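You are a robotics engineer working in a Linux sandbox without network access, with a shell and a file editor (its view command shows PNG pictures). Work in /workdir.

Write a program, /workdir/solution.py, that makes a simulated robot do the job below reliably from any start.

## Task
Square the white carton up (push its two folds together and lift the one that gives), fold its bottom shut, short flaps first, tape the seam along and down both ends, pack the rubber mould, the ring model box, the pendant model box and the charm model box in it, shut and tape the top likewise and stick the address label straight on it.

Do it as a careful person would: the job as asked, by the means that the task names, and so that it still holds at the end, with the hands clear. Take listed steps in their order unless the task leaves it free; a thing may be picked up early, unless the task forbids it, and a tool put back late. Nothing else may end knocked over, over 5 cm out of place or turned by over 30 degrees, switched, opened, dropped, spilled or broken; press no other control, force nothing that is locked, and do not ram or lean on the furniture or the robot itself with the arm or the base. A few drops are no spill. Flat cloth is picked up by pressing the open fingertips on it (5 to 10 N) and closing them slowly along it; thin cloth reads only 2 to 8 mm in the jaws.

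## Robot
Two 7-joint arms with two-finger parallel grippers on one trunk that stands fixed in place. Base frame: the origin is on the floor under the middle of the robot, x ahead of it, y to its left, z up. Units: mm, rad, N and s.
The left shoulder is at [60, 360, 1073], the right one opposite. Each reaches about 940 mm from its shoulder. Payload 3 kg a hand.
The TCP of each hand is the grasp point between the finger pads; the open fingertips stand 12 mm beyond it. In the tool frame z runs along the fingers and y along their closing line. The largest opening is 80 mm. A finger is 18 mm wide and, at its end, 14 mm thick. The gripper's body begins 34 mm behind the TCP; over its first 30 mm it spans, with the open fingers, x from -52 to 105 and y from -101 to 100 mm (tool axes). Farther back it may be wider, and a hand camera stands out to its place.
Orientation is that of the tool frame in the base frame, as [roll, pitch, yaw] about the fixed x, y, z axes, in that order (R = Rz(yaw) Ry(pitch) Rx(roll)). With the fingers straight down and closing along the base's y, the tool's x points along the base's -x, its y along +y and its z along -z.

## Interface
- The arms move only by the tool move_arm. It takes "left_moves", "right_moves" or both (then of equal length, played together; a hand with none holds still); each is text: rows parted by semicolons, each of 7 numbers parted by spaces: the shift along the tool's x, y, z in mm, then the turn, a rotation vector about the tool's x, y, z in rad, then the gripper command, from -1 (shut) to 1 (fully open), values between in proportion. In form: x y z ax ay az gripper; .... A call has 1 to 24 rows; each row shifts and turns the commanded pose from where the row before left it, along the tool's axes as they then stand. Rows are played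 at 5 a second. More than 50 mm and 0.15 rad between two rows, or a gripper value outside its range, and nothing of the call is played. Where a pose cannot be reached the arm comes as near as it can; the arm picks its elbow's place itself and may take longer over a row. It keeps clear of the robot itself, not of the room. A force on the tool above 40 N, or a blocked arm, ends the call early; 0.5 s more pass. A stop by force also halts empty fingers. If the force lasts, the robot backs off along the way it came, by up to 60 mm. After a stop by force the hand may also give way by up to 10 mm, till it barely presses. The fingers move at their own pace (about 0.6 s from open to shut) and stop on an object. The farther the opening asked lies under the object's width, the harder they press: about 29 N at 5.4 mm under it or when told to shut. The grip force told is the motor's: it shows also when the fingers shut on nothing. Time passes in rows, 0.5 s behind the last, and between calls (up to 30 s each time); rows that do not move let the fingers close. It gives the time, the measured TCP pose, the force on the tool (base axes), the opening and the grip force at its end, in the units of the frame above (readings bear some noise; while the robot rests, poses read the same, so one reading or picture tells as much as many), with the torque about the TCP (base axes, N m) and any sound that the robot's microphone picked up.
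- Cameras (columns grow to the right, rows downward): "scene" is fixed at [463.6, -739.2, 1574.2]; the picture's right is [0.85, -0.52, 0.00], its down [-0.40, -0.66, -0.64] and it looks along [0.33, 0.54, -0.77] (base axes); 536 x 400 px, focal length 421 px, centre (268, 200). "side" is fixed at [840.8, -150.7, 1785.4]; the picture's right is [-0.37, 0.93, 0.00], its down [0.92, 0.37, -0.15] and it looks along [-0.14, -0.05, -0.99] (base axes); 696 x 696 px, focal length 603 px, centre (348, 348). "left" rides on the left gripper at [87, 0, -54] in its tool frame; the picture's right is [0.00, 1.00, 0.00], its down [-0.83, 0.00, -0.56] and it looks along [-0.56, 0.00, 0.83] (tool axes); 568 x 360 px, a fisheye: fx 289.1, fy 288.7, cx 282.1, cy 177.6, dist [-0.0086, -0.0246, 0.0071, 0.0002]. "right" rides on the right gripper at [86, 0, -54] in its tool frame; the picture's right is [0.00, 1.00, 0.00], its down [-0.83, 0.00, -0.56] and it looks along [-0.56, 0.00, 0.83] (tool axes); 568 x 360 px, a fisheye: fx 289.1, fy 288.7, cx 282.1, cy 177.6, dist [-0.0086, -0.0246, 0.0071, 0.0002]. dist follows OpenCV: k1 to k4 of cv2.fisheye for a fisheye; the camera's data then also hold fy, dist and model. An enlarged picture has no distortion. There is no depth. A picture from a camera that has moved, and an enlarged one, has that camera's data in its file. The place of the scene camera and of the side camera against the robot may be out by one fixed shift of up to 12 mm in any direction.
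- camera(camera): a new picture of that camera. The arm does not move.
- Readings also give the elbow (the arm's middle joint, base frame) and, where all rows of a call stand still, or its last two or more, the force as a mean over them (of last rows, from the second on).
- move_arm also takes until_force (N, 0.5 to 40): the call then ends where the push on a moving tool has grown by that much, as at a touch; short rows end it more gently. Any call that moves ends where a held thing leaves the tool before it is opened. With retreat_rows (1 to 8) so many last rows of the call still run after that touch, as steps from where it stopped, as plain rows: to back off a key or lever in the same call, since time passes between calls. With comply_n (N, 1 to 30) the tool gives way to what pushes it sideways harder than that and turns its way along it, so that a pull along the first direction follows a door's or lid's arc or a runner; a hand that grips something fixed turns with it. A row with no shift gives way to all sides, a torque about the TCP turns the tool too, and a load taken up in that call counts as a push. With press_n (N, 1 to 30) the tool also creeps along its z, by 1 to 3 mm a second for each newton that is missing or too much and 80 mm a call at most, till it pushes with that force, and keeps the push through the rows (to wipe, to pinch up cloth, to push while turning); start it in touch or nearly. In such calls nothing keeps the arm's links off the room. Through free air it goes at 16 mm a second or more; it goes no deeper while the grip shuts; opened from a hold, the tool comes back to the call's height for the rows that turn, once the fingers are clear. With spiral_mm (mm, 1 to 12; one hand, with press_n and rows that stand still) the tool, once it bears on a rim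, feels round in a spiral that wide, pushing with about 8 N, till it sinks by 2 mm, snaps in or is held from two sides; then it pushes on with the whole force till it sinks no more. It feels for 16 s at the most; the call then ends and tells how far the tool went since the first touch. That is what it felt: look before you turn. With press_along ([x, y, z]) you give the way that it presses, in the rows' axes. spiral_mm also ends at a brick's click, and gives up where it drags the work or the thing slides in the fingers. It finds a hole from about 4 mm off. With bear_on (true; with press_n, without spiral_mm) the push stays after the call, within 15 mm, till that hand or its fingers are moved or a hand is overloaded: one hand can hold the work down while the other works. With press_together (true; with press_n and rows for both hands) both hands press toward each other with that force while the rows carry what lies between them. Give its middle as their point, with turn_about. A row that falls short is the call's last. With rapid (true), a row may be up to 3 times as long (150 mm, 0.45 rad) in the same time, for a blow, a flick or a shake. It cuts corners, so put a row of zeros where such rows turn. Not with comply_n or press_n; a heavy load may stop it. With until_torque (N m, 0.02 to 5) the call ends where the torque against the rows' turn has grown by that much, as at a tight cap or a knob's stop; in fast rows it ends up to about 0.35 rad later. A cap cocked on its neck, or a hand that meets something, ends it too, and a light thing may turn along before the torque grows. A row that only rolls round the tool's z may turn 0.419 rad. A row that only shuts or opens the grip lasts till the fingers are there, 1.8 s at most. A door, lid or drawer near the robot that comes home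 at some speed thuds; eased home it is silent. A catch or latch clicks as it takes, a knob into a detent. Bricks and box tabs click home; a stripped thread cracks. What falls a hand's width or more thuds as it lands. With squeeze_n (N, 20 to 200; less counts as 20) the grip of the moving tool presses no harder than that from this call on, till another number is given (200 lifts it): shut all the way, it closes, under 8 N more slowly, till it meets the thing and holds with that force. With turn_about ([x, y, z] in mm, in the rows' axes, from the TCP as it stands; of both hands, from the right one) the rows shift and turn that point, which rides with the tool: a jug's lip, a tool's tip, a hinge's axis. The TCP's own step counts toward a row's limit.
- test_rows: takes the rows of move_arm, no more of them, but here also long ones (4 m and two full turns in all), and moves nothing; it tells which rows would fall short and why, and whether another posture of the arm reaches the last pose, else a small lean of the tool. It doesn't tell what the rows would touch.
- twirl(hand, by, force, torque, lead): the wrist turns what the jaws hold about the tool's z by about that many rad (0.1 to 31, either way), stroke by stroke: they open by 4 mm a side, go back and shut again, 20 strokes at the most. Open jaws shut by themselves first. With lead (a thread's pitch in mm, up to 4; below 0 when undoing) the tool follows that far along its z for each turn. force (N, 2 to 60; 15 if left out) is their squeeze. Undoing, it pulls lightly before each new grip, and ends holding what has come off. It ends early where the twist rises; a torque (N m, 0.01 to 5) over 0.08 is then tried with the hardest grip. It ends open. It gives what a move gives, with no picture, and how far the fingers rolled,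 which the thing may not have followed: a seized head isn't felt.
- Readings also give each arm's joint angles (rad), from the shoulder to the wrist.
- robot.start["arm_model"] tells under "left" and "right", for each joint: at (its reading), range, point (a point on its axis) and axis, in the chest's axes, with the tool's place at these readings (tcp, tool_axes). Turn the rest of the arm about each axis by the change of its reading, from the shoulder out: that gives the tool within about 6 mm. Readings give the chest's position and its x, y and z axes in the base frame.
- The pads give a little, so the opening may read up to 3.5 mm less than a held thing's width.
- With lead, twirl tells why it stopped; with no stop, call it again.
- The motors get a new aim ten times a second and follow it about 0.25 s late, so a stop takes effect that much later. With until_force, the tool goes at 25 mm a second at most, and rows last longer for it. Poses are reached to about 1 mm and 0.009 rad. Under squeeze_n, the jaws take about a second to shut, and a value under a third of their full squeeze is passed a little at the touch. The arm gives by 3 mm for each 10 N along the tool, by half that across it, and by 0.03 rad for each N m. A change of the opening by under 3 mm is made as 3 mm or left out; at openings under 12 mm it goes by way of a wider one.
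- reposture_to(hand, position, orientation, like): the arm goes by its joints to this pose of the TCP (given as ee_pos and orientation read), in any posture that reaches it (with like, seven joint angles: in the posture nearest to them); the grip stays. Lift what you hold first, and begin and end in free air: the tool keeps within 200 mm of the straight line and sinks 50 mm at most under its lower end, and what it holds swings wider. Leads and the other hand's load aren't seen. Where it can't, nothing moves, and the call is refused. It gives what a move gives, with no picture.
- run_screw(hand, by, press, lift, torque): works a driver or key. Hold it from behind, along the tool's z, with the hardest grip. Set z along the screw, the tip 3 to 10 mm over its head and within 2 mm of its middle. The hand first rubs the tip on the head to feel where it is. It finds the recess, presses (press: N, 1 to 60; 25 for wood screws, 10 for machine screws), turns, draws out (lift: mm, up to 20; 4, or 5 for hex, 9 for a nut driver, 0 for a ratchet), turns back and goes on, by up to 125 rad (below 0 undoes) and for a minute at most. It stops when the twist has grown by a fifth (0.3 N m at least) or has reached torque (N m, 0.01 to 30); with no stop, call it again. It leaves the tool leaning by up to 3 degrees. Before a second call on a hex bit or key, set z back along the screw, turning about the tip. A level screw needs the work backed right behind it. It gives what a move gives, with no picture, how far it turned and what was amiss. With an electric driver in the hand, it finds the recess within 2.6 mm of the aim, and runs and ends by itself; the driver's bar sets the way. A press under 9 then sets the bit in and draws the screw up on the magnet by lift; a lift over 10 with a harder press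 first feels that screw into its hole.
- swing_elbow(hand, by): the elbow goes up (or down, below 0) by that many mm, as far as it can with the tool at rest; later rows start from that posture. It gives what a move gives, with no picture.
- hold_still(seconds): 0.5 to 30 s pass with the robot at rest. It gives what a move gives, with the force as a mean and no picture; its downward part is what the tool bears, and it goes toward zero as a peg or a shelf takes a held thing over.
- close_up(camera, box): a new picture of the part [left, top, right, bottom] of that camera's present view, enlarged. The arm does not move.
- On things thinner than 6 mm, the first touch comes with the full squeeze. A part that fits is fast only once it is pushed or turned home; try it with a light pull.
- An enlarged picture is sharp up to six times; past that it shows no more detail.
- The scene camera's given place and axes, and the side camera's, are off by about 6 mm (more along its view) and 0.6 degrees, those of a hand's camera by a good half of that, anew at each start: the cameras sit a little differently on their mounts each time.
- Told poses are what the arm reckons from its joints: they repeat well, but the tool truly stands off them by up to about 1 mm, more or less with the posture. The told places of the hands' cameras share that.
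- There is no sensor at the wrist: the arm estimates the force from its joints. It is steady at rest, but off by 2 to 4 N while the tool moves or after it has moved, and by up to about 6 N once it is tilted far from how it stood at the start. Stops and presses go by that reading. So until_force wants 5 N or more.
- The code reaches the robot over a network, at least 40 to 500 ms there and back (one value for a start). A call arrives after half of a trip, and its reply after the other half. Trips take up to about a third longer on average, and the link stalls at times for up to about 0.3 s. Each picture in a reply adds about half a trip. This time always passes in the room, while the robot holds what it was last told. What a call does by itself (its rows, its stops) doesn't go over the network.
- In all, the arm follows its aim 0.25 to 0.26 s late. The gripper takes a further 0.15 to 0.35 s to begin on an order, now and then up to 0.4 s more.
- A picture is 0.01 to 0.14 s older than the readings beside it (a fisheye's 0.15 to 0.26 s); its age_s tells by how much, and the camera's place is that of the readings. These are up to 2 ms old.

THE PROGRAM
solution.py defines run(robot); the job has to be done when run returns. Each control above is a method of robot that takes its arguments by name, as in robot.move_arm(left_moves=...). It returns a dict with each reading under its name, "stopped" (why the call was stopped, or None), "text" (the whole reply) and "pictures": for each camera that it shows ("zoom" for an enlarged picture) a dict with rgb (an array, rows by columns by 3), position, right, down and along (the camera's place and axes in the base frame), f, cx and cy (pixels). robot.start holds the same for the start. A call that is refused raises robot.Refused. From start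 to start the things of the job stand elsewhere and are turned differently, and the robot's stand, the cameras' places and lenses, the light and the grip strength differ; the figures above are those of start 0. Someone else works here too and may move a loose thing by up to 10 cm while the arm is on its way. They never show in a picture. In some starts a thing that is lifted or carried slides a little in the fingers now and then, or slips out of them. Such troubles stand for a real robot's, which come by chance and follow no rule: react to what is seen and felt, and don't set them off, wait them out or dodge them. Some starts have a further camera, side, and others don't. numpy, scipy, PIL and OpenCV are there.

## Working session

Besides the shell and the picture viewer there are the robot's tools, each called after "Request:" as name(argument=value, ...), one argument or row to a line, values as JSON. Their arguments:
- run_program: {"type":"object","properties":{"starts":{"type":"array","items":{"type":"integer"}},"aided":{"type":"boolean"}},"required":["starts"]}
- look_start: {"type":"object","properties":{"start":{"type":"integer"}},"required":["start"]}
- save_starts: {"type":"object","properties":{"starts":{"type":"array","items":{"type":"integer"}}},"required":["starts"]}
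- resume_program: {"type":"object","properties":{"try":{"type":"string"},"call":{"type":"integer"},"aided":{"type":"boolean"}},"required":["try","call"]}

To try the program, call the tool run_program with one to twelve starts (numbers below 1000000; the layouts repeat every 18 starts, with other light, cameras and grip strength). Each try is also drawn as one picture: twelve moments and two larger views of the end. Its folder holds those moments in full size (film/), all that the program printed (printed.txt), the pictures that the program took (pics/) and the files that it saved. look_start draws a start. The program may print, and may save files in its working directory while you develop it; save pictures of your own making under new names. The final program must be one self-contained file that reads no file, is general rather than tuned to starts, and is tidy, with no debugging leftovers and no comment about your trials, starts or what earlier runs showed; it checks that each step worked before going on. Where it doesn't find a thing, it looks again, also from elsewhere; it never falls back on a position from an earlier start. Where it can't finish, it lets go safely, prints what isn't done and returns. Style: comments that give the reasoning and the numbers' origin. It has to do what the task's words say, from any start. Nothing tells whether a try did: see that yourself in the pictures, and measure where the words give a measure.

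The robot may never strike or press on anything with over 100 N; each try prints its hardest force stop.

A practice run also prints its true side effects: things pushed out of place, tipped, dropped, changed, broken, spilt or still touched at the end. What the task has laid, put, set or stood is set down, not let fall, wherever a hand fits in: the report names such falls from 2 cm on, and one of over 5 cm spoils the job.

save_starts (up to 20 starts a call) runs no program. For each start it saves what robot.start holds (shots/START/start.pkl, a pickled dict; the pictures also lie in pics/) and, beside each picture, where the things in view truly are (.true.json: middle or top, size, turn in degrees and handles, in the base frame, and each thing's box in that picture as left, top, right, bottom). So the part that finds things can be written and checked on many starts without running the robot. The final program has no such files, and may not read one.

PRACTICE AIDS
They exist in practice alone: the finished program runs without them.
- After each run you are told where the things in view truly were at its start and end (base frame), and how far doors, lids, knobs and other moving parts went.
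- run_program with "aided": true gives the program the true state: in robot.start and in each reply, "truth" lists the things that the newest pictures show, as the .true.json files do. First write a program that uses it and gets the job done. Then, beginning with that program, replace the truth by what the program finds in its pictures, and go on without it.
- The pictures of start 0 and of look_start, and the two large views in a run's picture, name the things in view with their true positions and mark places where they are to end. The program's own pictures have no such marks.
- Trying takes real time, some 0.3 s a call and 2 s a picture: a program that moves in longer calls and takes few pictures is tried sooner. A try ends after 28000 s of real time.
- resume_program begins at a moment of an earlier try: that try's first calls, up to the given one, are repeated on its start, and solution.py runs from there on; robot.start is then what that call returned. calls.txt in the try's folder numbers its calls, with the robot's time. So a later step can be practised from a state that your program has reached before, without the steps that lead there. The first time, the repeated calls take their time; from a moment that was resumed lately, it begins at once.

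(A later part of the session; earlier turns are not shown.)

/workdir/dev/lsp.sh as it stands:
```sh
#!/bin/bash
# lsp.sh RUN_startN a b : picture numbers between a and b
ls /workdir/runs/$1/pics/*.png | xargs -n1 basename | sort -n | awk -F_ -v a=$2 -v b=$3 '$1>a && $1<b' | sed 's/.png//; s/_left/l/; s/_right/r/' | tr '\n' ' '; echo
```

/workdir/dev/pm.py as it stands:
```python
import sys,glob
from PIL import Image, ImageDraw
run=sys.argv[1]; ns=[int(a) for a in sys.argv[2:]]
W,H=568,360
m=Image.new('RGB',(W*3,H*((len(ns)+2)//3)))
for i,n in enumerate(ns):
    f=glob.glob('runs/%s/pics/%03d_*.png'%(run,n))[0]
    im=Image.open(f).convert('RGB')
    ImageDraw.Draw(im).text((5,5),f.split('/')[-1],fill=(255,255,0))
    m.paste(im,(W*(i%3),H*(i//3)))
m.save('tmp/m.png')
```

```bash
cd /workdir && cat src/f_sites.py; sed -n 1,140p src/d_paths.py
```

```text
# ---------------------------------------------------------------- choosing where to work

OPEN, SHUT = np.zeros(4), np.full(4, 90.0)
# The two rolls. Their grasps are high enough for the cameras, which reach down by 100 mm.
STANDING_UP = (-X, 90, carton_shape(OPEN, OPEN), vec(-OUTER[0], 52, 10))
TURNING_OVER = (Y, 180, carton_shape(OPEN, SHUT), vec(0, OUTER[1], -10))
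HANDLE = GUN_GRIP + vec(228.5, -33, 29)         # the hand on the lying gun
GUN_LOAD = filled(HANDLE.inverse() @ THINGS["gun"].bulk)
LABEL = spot(4, 34, LID)        # beside the seam, as the leaflet shows; laying it draws it back by 4 mm
OFFERED = spot(0, 0, 75)        # the label on its feeder
PEELING_ROOM = boxes((-235, -30, -50, 50, 30, 110))     # before the feeder, where the palm comes low
PEERING = viewpoint(vec(OUTER[0] + 95, -35, LID + 215), 160, 25)    # the right hand looks at the far wall
FIXED = ["leaflet", "feeder", "gun"]


def sparse(path):
    """A path without the poses that lie close behind another."""
    kept = path[:1]
    for pose in path[1:]:
        if max(pose.gap(kept[-1]) / (30, 0.15)) > 1 or pose is path[-1]:
            kept.append(pose)
    return subdivide([kept], 60, 0.25)[0]


class Work:
    """What the hands do with the carton in one place: paths in its frame, the hardest first.

    yaws and depths are the headings and the span of x worth trying. During the first path
    the other hand is at the poses beside. swept are balls for what moves besides the hands.
    berth is the room that the goods have to leave round it all.
    """

    def __init__(self, yaws, paths, depths=(0, 800), beside=(), swept=(), berth=4, onward=0):
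        self.yaws, self.depths, self.beside, self.berth, self.onward = yaws, depths, room_for(beside), berth, onward
        self.paths = [(hand, sparse(path)) for hand, path in paths]
        swept = [carried(*stacked(path), HAND_BALLS) for _, path in self.paths] + list(swept)
        balls = np.vstack([each.reshape(-1, 4) for each in swept])
        self.balls = balls[np.unique(np.round(balls / 20), axis=0, return_index=True)[1]]


def helping_to_tape(onward):
    hold = holding_long_flaps()
    return hold + [pose + onward * X for pose in hold[-1:] + steadying()]


def sealing(onward):
    gun = sum(taping(onward), [])
    return Work(range(-32, 17, 4),
                [("right", gun), ("left", helping_to_tape(onward)),
                 ("right", creasing(1) + creasing(-1) + holding_short_flaps())]
                + [(hand, sum(folding(hand)[:3], [])) for hand in HANDS],
                (580 - onward, 740 - onward), holding_long_flaps(),
                [carried(*stacked(sparse(gun)), GUN_LOAD)]
                + [filled(carton_shape(OPEN, SHUT) + x * X) for x in range(0, onward + 1, 20)], onward=onward)


def tumbling(carton, axis, angle, shape, _):
    """What a carton sweeps as it is rolled."""
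    return [filled(rolled(carton, axis, roll, shape) @ shape) for roll in range(0, angle + 1, 15)]


ERECTING = Work(
    range(-120, -69, 6),
    [(hand, sum(rolling(hand, LYING, *STANDING_UP), [])) for hand in HANDS] + [("left", LYING @ locking())]
    + [(hand, [beside_fold(hand, 0)] + [squaring(hand, a) for a in OPENING]) for hand in HANDS],
    swept=tumbling(LYING, *STANDING_UP))
SEALING = [sealing(onward) for onward in (0, 40, 80, 140, 200)]
FLIPPING = Work(
    range(-36, 25, 6),
    [(hand, sum(rolling(hand, spot(0, 0, 0), *TURNING_OVER), [])) for hand in HANDS] + [("right", [PEERING])],
    swept=tumbling(spot(0, 0, 0), *TURNING_OVER))
FILLING = Work(range(-48, -11, 6), [("right", packing(side, 0)) for side in (-1, 1)], berth=70)
ADDRESSING = Work(
    range(-96, 1, 12),
    [("right", LABEL @ dabbing(40, 30)), ("left", LABEL @ sum(labelling(), [])),
     ("right", LABEL @ (dabbing(48) + dabbing(-48))), ("right", [PEERING])], beside=LABEL @ labelling()[1])


class Planner:
    """Chooses places for the carton that leave the arms ease and the other things alone."""

    def __init__(self, rig, eyes):
        self.rig, self.eyes = rig, eyes

    def gaps(self, poses, balls, names):
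        """For balls carried to each of several upright poses, the gap to each of some things."""
        gaps, (p, R) = [np.full(len(poses), 1e3)], stacked(poses)
        room = dict(self.rig.room, peeling=self.eyes.places["feeder"] @ PEELING_ROOM)
        for shape in [room[name] for name in names if name in room]:
            low = (poses[0] @ balls[:, :3])[:, 2] - balls[:, 3] < shape[..., 2].max() + 25
            gaps.append(np.concatenate([clearance(carried(p[i:i + 50], R[i:i + 50], balls[low]), shape)
                                        for i in range(0, len(p), 50)]))
        return np.array(gaps)

    def footing(self, poses):
        """How far the middle two thirds of the carton's outline keep from the bench's edge."""
        return carried(*stacked(poses), filled(brick(170, 100, 1)))[..., 0].min(1) - self.eyes.front

    def ease(self, sites, shape, work, ease, least):
        """Cuts a guess of the ease at some sites down to that of the arms; 0 where it is under least."""
        for k, (hand, path) in enumerate(work.paths):
            hopeful = np.flatnonzero(ease > least)
            if len(hopeful):
                ease[hopeful] = np.minimum(ease[hopeful], self.rig.arms[hand].postures(
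                    [sites[i] @ path for i in hopeful], self.rig.obstacles("carton", *GOODS), 24,
                    work=path[0].inverse() @ [*shape, *(() if k else work.beside)])[1])
        return np.where(ease > least, ease, 0)

    def site(self, start, shape, works, stuck):
        """The best of some ways to do a piece of work, and the best pose for it.

        25 mm of room count as much as 0.25 of ease; more is no use. Each of the goods in the
        way would have to be moved first, and so would the carton; that counts against a site.
        """
        best, score = None, -np.inf
        for work in works:
            sites = [start] + [spot(x, y, start.p[2], yaw) for y in range(-460, 41, 20) for yaw in work.yaws
                               for x in np.arange(max(self.eyes.front + 70, work.depths[0]), work.depths[1], 15)]
            balls = np.vstack([filled(shape), work.balls])
            room = np.vstack([self.gaps(sites, balls, FIXED), self.gaps(sites, balls, stuck) - work.berth,
                              self.gaps(sites, filled(shape), ["peeling"] if work is ADDRESSING else []),
                              self.footing(sites) - 10]).min(0).clip(None, 25) / 100
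            cost = 0.04 * (self.gaps(sites, balls, GOODS) < work.berth).sum(0) + np.array(
                [0.04 * (site is not start) + start.gap(site) @ (1e-4, 1e-2) for site in sites])
            order = np.argsort(cost - room)
            for batch in np.array_split(order, len(order) // 100 + 1):
                least = np.maximum(score + 0.01 + cost[batch], 0)
                ease = self.ease([sites[i] for i in batch], shape, work, room[batch], least)
                if ease.any():
                    i = np.where(ease > 0, ease - cost[batch], -np.inf).argmax()
                    best, score = (work, sites[batch[i]]), ease[i] - cost[batch[i]]
        if not best:
            raise Trouble("the bench has no place with room and reach for the next step")
        return best

    def slide(self, start, goal, shape, stuck):
        """A way for the carton over the bench, straight or by way of one other pose."""
        balls, ways = filled(shape), []
        spread = np.linspace(0, 1, 80)[:, None] * np.random.default_rng(0).normal(size=(80, 3))
        for x, y, yaw in spread * (80, 80, 30):
            way = subdivide([[start, start.toward(goal, 0.5) @ spot(x, y, 0, yaw), goal]], 25, 0.14)[0]
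            room = self.gaps(way[1:], balls, FIXED + stuck).min()
            hit = (self.gaps(way[1:], balls, GOODS).min(1) < 4).sum()
            ways.append((min(room, self.footing(way).min(), 15) - 8 * hit - 0.2 * len(way), way))
        return max(ways, key=lambda each: each[0])[1]


# ---------------------------------------------------------------- hand paths
# Each is given in the frame of the thing worked on, so that the same path serves to choose
# a place for the work and to do it. The squared carton's frame lies amid its walls, x along
# its length (away from the robot), y to the left, z up.

LENGTH, WIDTH, BOARD, FLAP = 210, 150, 3.5, 76      # inside; the wall creases are inside, too
LONG_CREASE, SHORT_CREASE = 48, 44.5                # the flaps' creases, from the walls' middle
RIM = LONG_CREASE + FLAP                            # the edge of an upright long flap
LID = LONG_CREASE + BOARD / 2                       # the outside of a shut end
OUTER = vec(LENGTH / 2 + BOARD, WIDTH / 2 + BOARD)  # the outside of the walls
FLAT = LENGTH + WIDTH + 1                           # fold to fold, as delivered
FOLDED = 30                                         # a flap that rests farther in has been folded
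TIP = 12                                            # fingertips beyond the TCP
SIDE = {"left": 1, "right": -1}


def fingertips(point, toward, tilt):
    """A leaning hand whose lowest fingertip edge (the tips are 18 wide) is at a height."""
    return Pose(point + 9 * abs(sin(tilt)) * Z, lean(toward, tilt)).back(TIP)


def before(grasp):
    """Short of a grasp, where the hand's camera sees the whole thing; a raised camera needs less distance."""
    return grasp + (45 - 95 * max(grasp.R[2, 0], 0)) * grasp.R[:, 0] * (1, 1, 0) + 100 * Z


def dragging(height):
    """Ways to bear on the middle of the flat or shut carton. Only upright pads grip card."""
    return [fingertips(height * Z, toward, 0) for toward in (Y, X, -Y, -X)]


def pinching(upper):
    """Ways to take the open carton by a long flap that is still upright, 15 mm below its edge."""
    return [Pose(vec(0, (2 - k) * (OUTER[1] - BOARD / 2), LONG_CREASE)
                 + (FLAP - 15) * vec(0, (k - 2) * sin(upper[k]), cos(upper[k])), lean(toward, 0))
            for toward in (X, -X) for k in (3, 1) if upper[k] < FOLDED]


SLIDE = 80      # the carton slides along as it opens, which leaves both hands room at its ends
OPENING = (0, 2, 8, 8.3, 8.6, 9, 10, 12, 14, 16, 20, *range(24, 91, 6))


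def squaring(hand, angle):
    """A hand on its fold of the carton opened by an angle (frame: under the flat carton's middle).

    The right fingers lean, so that the fold rides on them and can turn. The squeeze of
    10 mm (20 N) makes the carton open rather than lift, and is eased once it has. From
    54 degrees on the wall bears on the block on the left hand's back instead; that hand
    rises a little faster than the wall, which would else wedge under it.
    """
    squeeze = np.interp(angle, [0, 2, 8, 9, 16, 40, 66, 90], [0, 3, 3, 10, 10, 3, 5, 3]) * X
    fold = (np.interp(angle, [20, 72], [0, SLIDE]) - FLAT / 2) * X
    wall = X * cos(angle) + Z * sin(angle)
    proud = BOARD * sin(angle) * X
    if hand == "right":
        foot = vec(LENGTH + 7, 0, np.interp(angle, [0, 2, 20, 60], [15, 10, 10, 13]))
        return Pose(fold + foot + WIDTH * wall + proud - squeeze, lean(-X, -15))
    R = lean(X, np.clip((angle - 50) / 4, 0, 10))
    if angle < 54:
        return Pose(fold + vec(-9, 0, np.interp(angle, [36, 42, 48], [15, 16, 20])) + squeeze, R)
    return Pose(fold + 8 * Z + 66 * wall - proud + squeeze - R @ vec(-46, 0, -38), R)


def beside_fold(hand, height):
    return squaring(hand, 0) + vec(-12 * SIDE[hand], 0, height)


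LYING = Pose(vec(SLIDE + (LENGTH - FLAT) / 2, 0, OUTER[1]), turn(X, 90))    # where squaring leaves it


def locking():
    """The left hand folds in the near short flap of the lying carton.

    The hand is nearly level, with the upper long flap between palm and camera, and turns
    toward the opening so that the palm stays off the wall's edge. The push of 4 N could swing
    the light carton round, so the fingertip also drags it down onto the bench.
    """
    path = []
    for angle in range(-20, 111, 10):
        R = turn(X, -90) @ lean(-turn(Z, np.clip(angle / 2, 15, 47)) @ X, -82)
        corner = vec(-OUTER[0], 25 - angle / 10, SHORT_CREASE) + 48 * vec(sin(angle), 0, cos(angle))
        path.append(Pose(corner - R @ vec(0, -14, TIP), R))
    return [path[0].back(15) + 170 * Y, path[0].back(15)] + path


def rolled(carton, axis, angle, shape):
    """A carton's pose turned about a level axis through it, and resting on the bench again."""
    turned = Pose(carton.p, turn(axis, angle) @ carton.R)
    return turned + ((carton @ shape)[..., 2].min() - (turned @ shape)[..., 2].min()) * Z


def rolling(hand, carton, axis, angle, shape, grasp):
    """One of two level hands that take the carton between them and roll its top away.

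    axis points to the left hand, grasp is that hand's point on the carton. The cameras start
    underneath, as only then the wrists have half a turn to go. The hands rock on their
    fingertips by 6 degrees to keep camera and wrist off the bench. 4.5 mm of squeeze a
    side make 9 N. Gives approach, carry and retreat.
    """
    inward, point = -SIDE[hand] * axis, carton.R @ grasp
    point = point - (point @ axis) * (axis + inward)
    grip = carton.inverse() @ Pose(carton.p + point, axes(inward, np.cross(Z, inward)))

    def hold(roll, lift, gap):
        rocked = grip @ Pose(0 * Z, turn(Y, 6 * cos(roll)))
        return (rolled(carton, axis, roll, shape) @ rocked).back(TIP) + (lift * Z - gap * inward)

    return ([hold(0, 130, 45), hold(0, 0, 25), hold(0, 0, -4.5)],
            [hold(roll, 14, -4.5) for roll in range(0, angle + 1, 10)] + [hold(angle, 1, -4.5)],
            [hold(angle, 1, 25), hold(angle, 130, 45)])


def creasing(end, start=0):
    """The right hand folds a short flap (end: 1 far, -1 near) in from some angle to past level.

    Pushed on its face, a flap would slide the light carton away; so the pads bear on its
    edge and drag that round. The right long flap stands between palm and camera, and the
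    camera's stalk over it limits the depth.
    """
    def at(angle, above):
        crease = vec(end * (OUTER[0] - BOARD / 2), -32, SHORT_CREASE)
        return fingertips(crease + FLAP * vec(-end * sin(angle), 0, cos(angle)) + above * Z, Y, -8)

    arc = [at(a, np.interp(a, [0, 50], [-6, -2])) for a in np.linspace(start, 103, 24)]
    return [at(start, 125 - FLAP * cos(start)), at(start, 8)] + arc + [at(90, 125)]


def spreading(hand):
    """A hand hooks its fingers over the long flap on its side and bends it out; it stays at about 6 degrees."""
    inward = -SIDE[hand] * Y
    R = lean(inward, 45)
    return [Pose((FLAP * sin(angle) - WIDTH / 2) * inward + (LONG_CREASE + FLAP * cos(angle) + above) * Z
                 - R @ vec(9, 0, -2), R)
            for angle, above in ((-30, 100), (11, 30), (11, 0), (0, 0), (-11, 0), (-22, 0))]


def holding_short_flaps(gap=0):
    """The open right hand keeps both short flaps down, leaving the left long flap room.

    It comes down astride the gap between their edges, and follows the higher edge inward.
```

```bash
cd /workdir && python3 dev/pm.py 127_start175 532 546 557 567 582 589 603 613 619 625 632 644 && cp tmp/m.png tmp/m175.png; dev/lsp.sh 127_start172 80 300; dev/lsp.sh 127_start169 60 330
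```

```text
081l 090r 100r 113l 114r 133l 137l 150r 155r 159r 163r 169r 173r 180l 184l 189l 194l 201r 207l 211l 214l 217l 220l 223l 231r 234r 240l 244l 247l 250l 253l 256l 264r 267r 273l 276l 280l 283l 286l 289l 297r 
061l 078r 081r 089l 098r 108l 112l 118l 121l 125l 128l 134l 149r 152r 160l 169r 178l 184l 189l 193l 197l 200l 203l 210l 215l 220l 224l 229l 235l 239l 243l 251r 254r 261l 264l 267l 270l 273l 279l 284l 288l 293l 298l 303l 309l 314l 321r 325r 
```

View /workdir/tmp/m175.png

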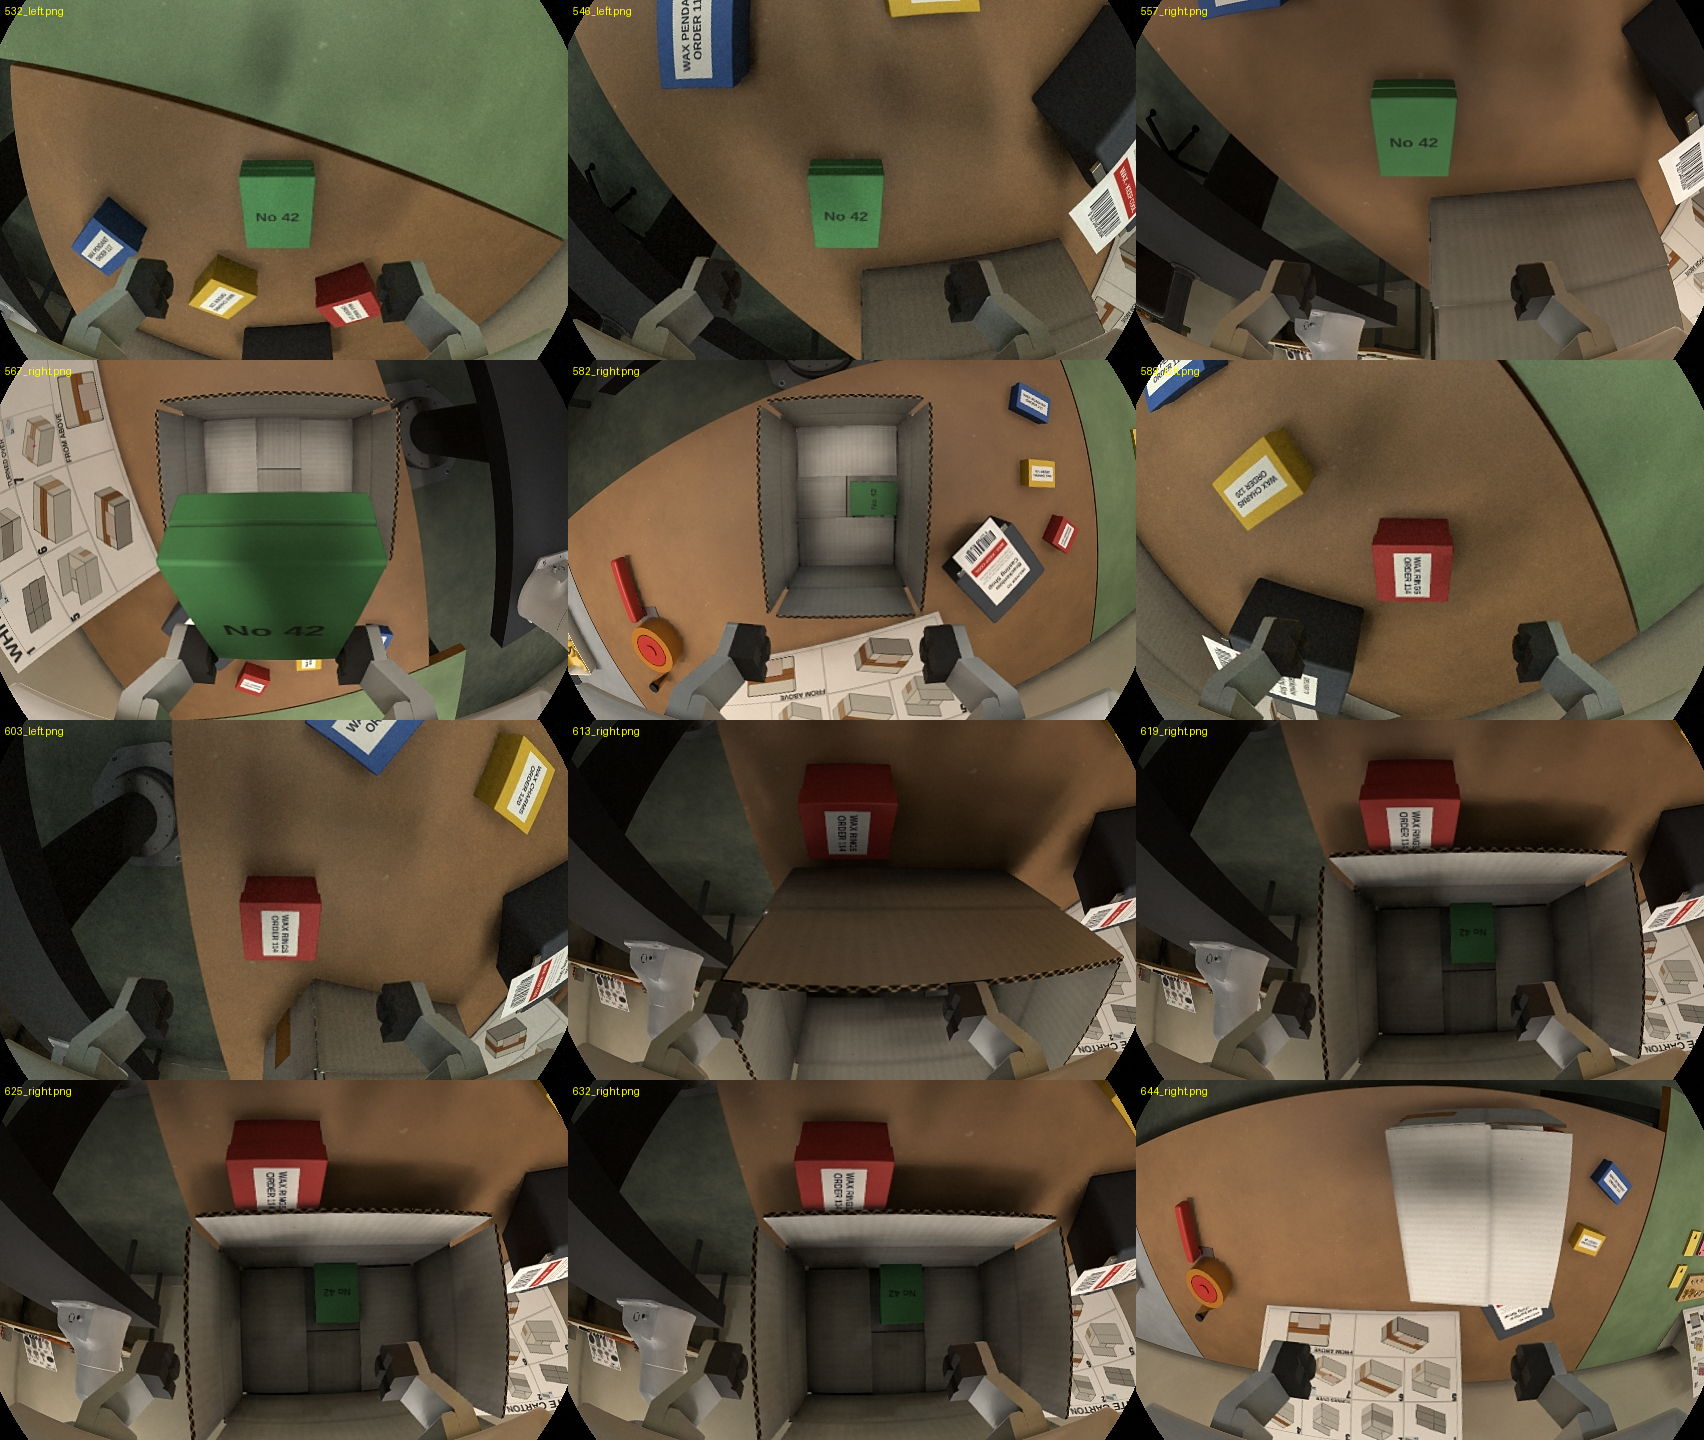

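```bash
cd /workdir && python3 dev/pm.py 127_start172 100 113 114 133 137 150 180 207 211 && cp tmp/m.png tmp/m172.png; python3 dev/pm.py 127_start169 61 89 108 112 118 134 160 178 184 189 193 197 && cp tmp/m.png tmp/m169.png; awk '$1>95 && $1<150' runs/127_start172/calls.txt | awk '{printf "%s:%s:%s ", $1,$2,substr($4,1,4)}'; ls dev
```

```text
96:175.2:move 97:176.6:move 98:178.4:move 99:183.8:move 100:189.2:move 101:192.2:move 102:193.6:move 103:195.0:move 104:196.2:move 105:198.1:move 106:200.5:move 107:202.2:repo 108:203.9:repo 109:204.7:move 110:204.7:came 111:207.1:move 112:208.1:repo 113:208.9:move 114:208.9:came 115:211.3:move 116:214.1:hold 117:215.5:move 118:218.5:move 119:221.0:repo 120:223.0:repo 121:223.9:move 122:225.5:repo 123:227.1:repo 124:227.9:move 125:227.9:came 126:232.8:repo 127:234.5:repo 128:235.3:move 129:235.4:came 130:239.9:repo 131:241.6:repo 132:242.5:move 133:242.5:came 134:244.1:repo 135:245.5:repo 136:246.3:move 137:246.4:came 138:248.1:repo 139:249.8:repo 140:251.4:repo 141:252.2:move 142:252.3:came 143:254.1:repo 144:255.8:repo 145:256.6:move 146:256.7:came 147:266.0:repo 148:268.3:repo 149:269.9:move armdata.py
base0.py
base1.py
base2.py
blk.py
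calls.py
dbg.py
dchk.py
drops.py
dry.sh
e0.py
e1.py
ed.py
ends.py
ends2.py
ends3.py
fake.py
final.sh
goods_drops.py
gunset.py
inject.py
kin.py
laden.py
last.sh
lsp.sh
mk.sh
mont.py
near.py
off.py
paint.py
paint2.py
paint3.py
paint4.py
pm.py
sum.sh
sv.py
tidy.py
tl.py
tp.sh
tv.py
wall.py
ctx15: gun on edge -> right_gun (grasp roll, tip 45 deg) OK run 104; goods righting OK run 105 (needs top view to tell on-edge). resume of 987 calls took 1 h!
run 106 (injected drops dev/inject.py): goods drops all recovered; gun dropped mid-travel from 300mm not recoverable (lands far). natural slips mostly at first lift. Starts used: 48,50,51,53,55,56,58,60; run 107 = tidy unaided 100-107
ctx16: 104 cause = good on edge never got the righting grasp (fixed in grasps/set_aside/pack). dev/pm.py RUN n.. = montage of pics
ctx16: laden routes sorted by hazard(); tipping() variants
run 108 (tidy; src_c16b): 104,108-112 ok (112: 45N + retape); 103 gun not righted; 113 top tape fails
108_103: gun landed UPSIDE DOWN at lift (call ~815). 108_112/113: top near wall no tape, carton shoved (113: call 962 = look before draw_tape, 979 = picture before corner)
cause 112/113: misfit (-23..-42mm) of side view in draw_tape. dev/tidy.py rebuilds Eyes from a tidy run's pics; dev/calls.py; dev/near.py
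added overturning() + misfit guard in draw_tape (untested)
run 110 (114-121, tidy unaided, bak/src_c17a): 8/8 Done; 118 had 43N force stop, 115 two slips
run 111 (122-129, same build): 8/8 printed Done; 129 one 40N stop; slips in 123,124,126,128; pics lost in restart (film.png kept)
```

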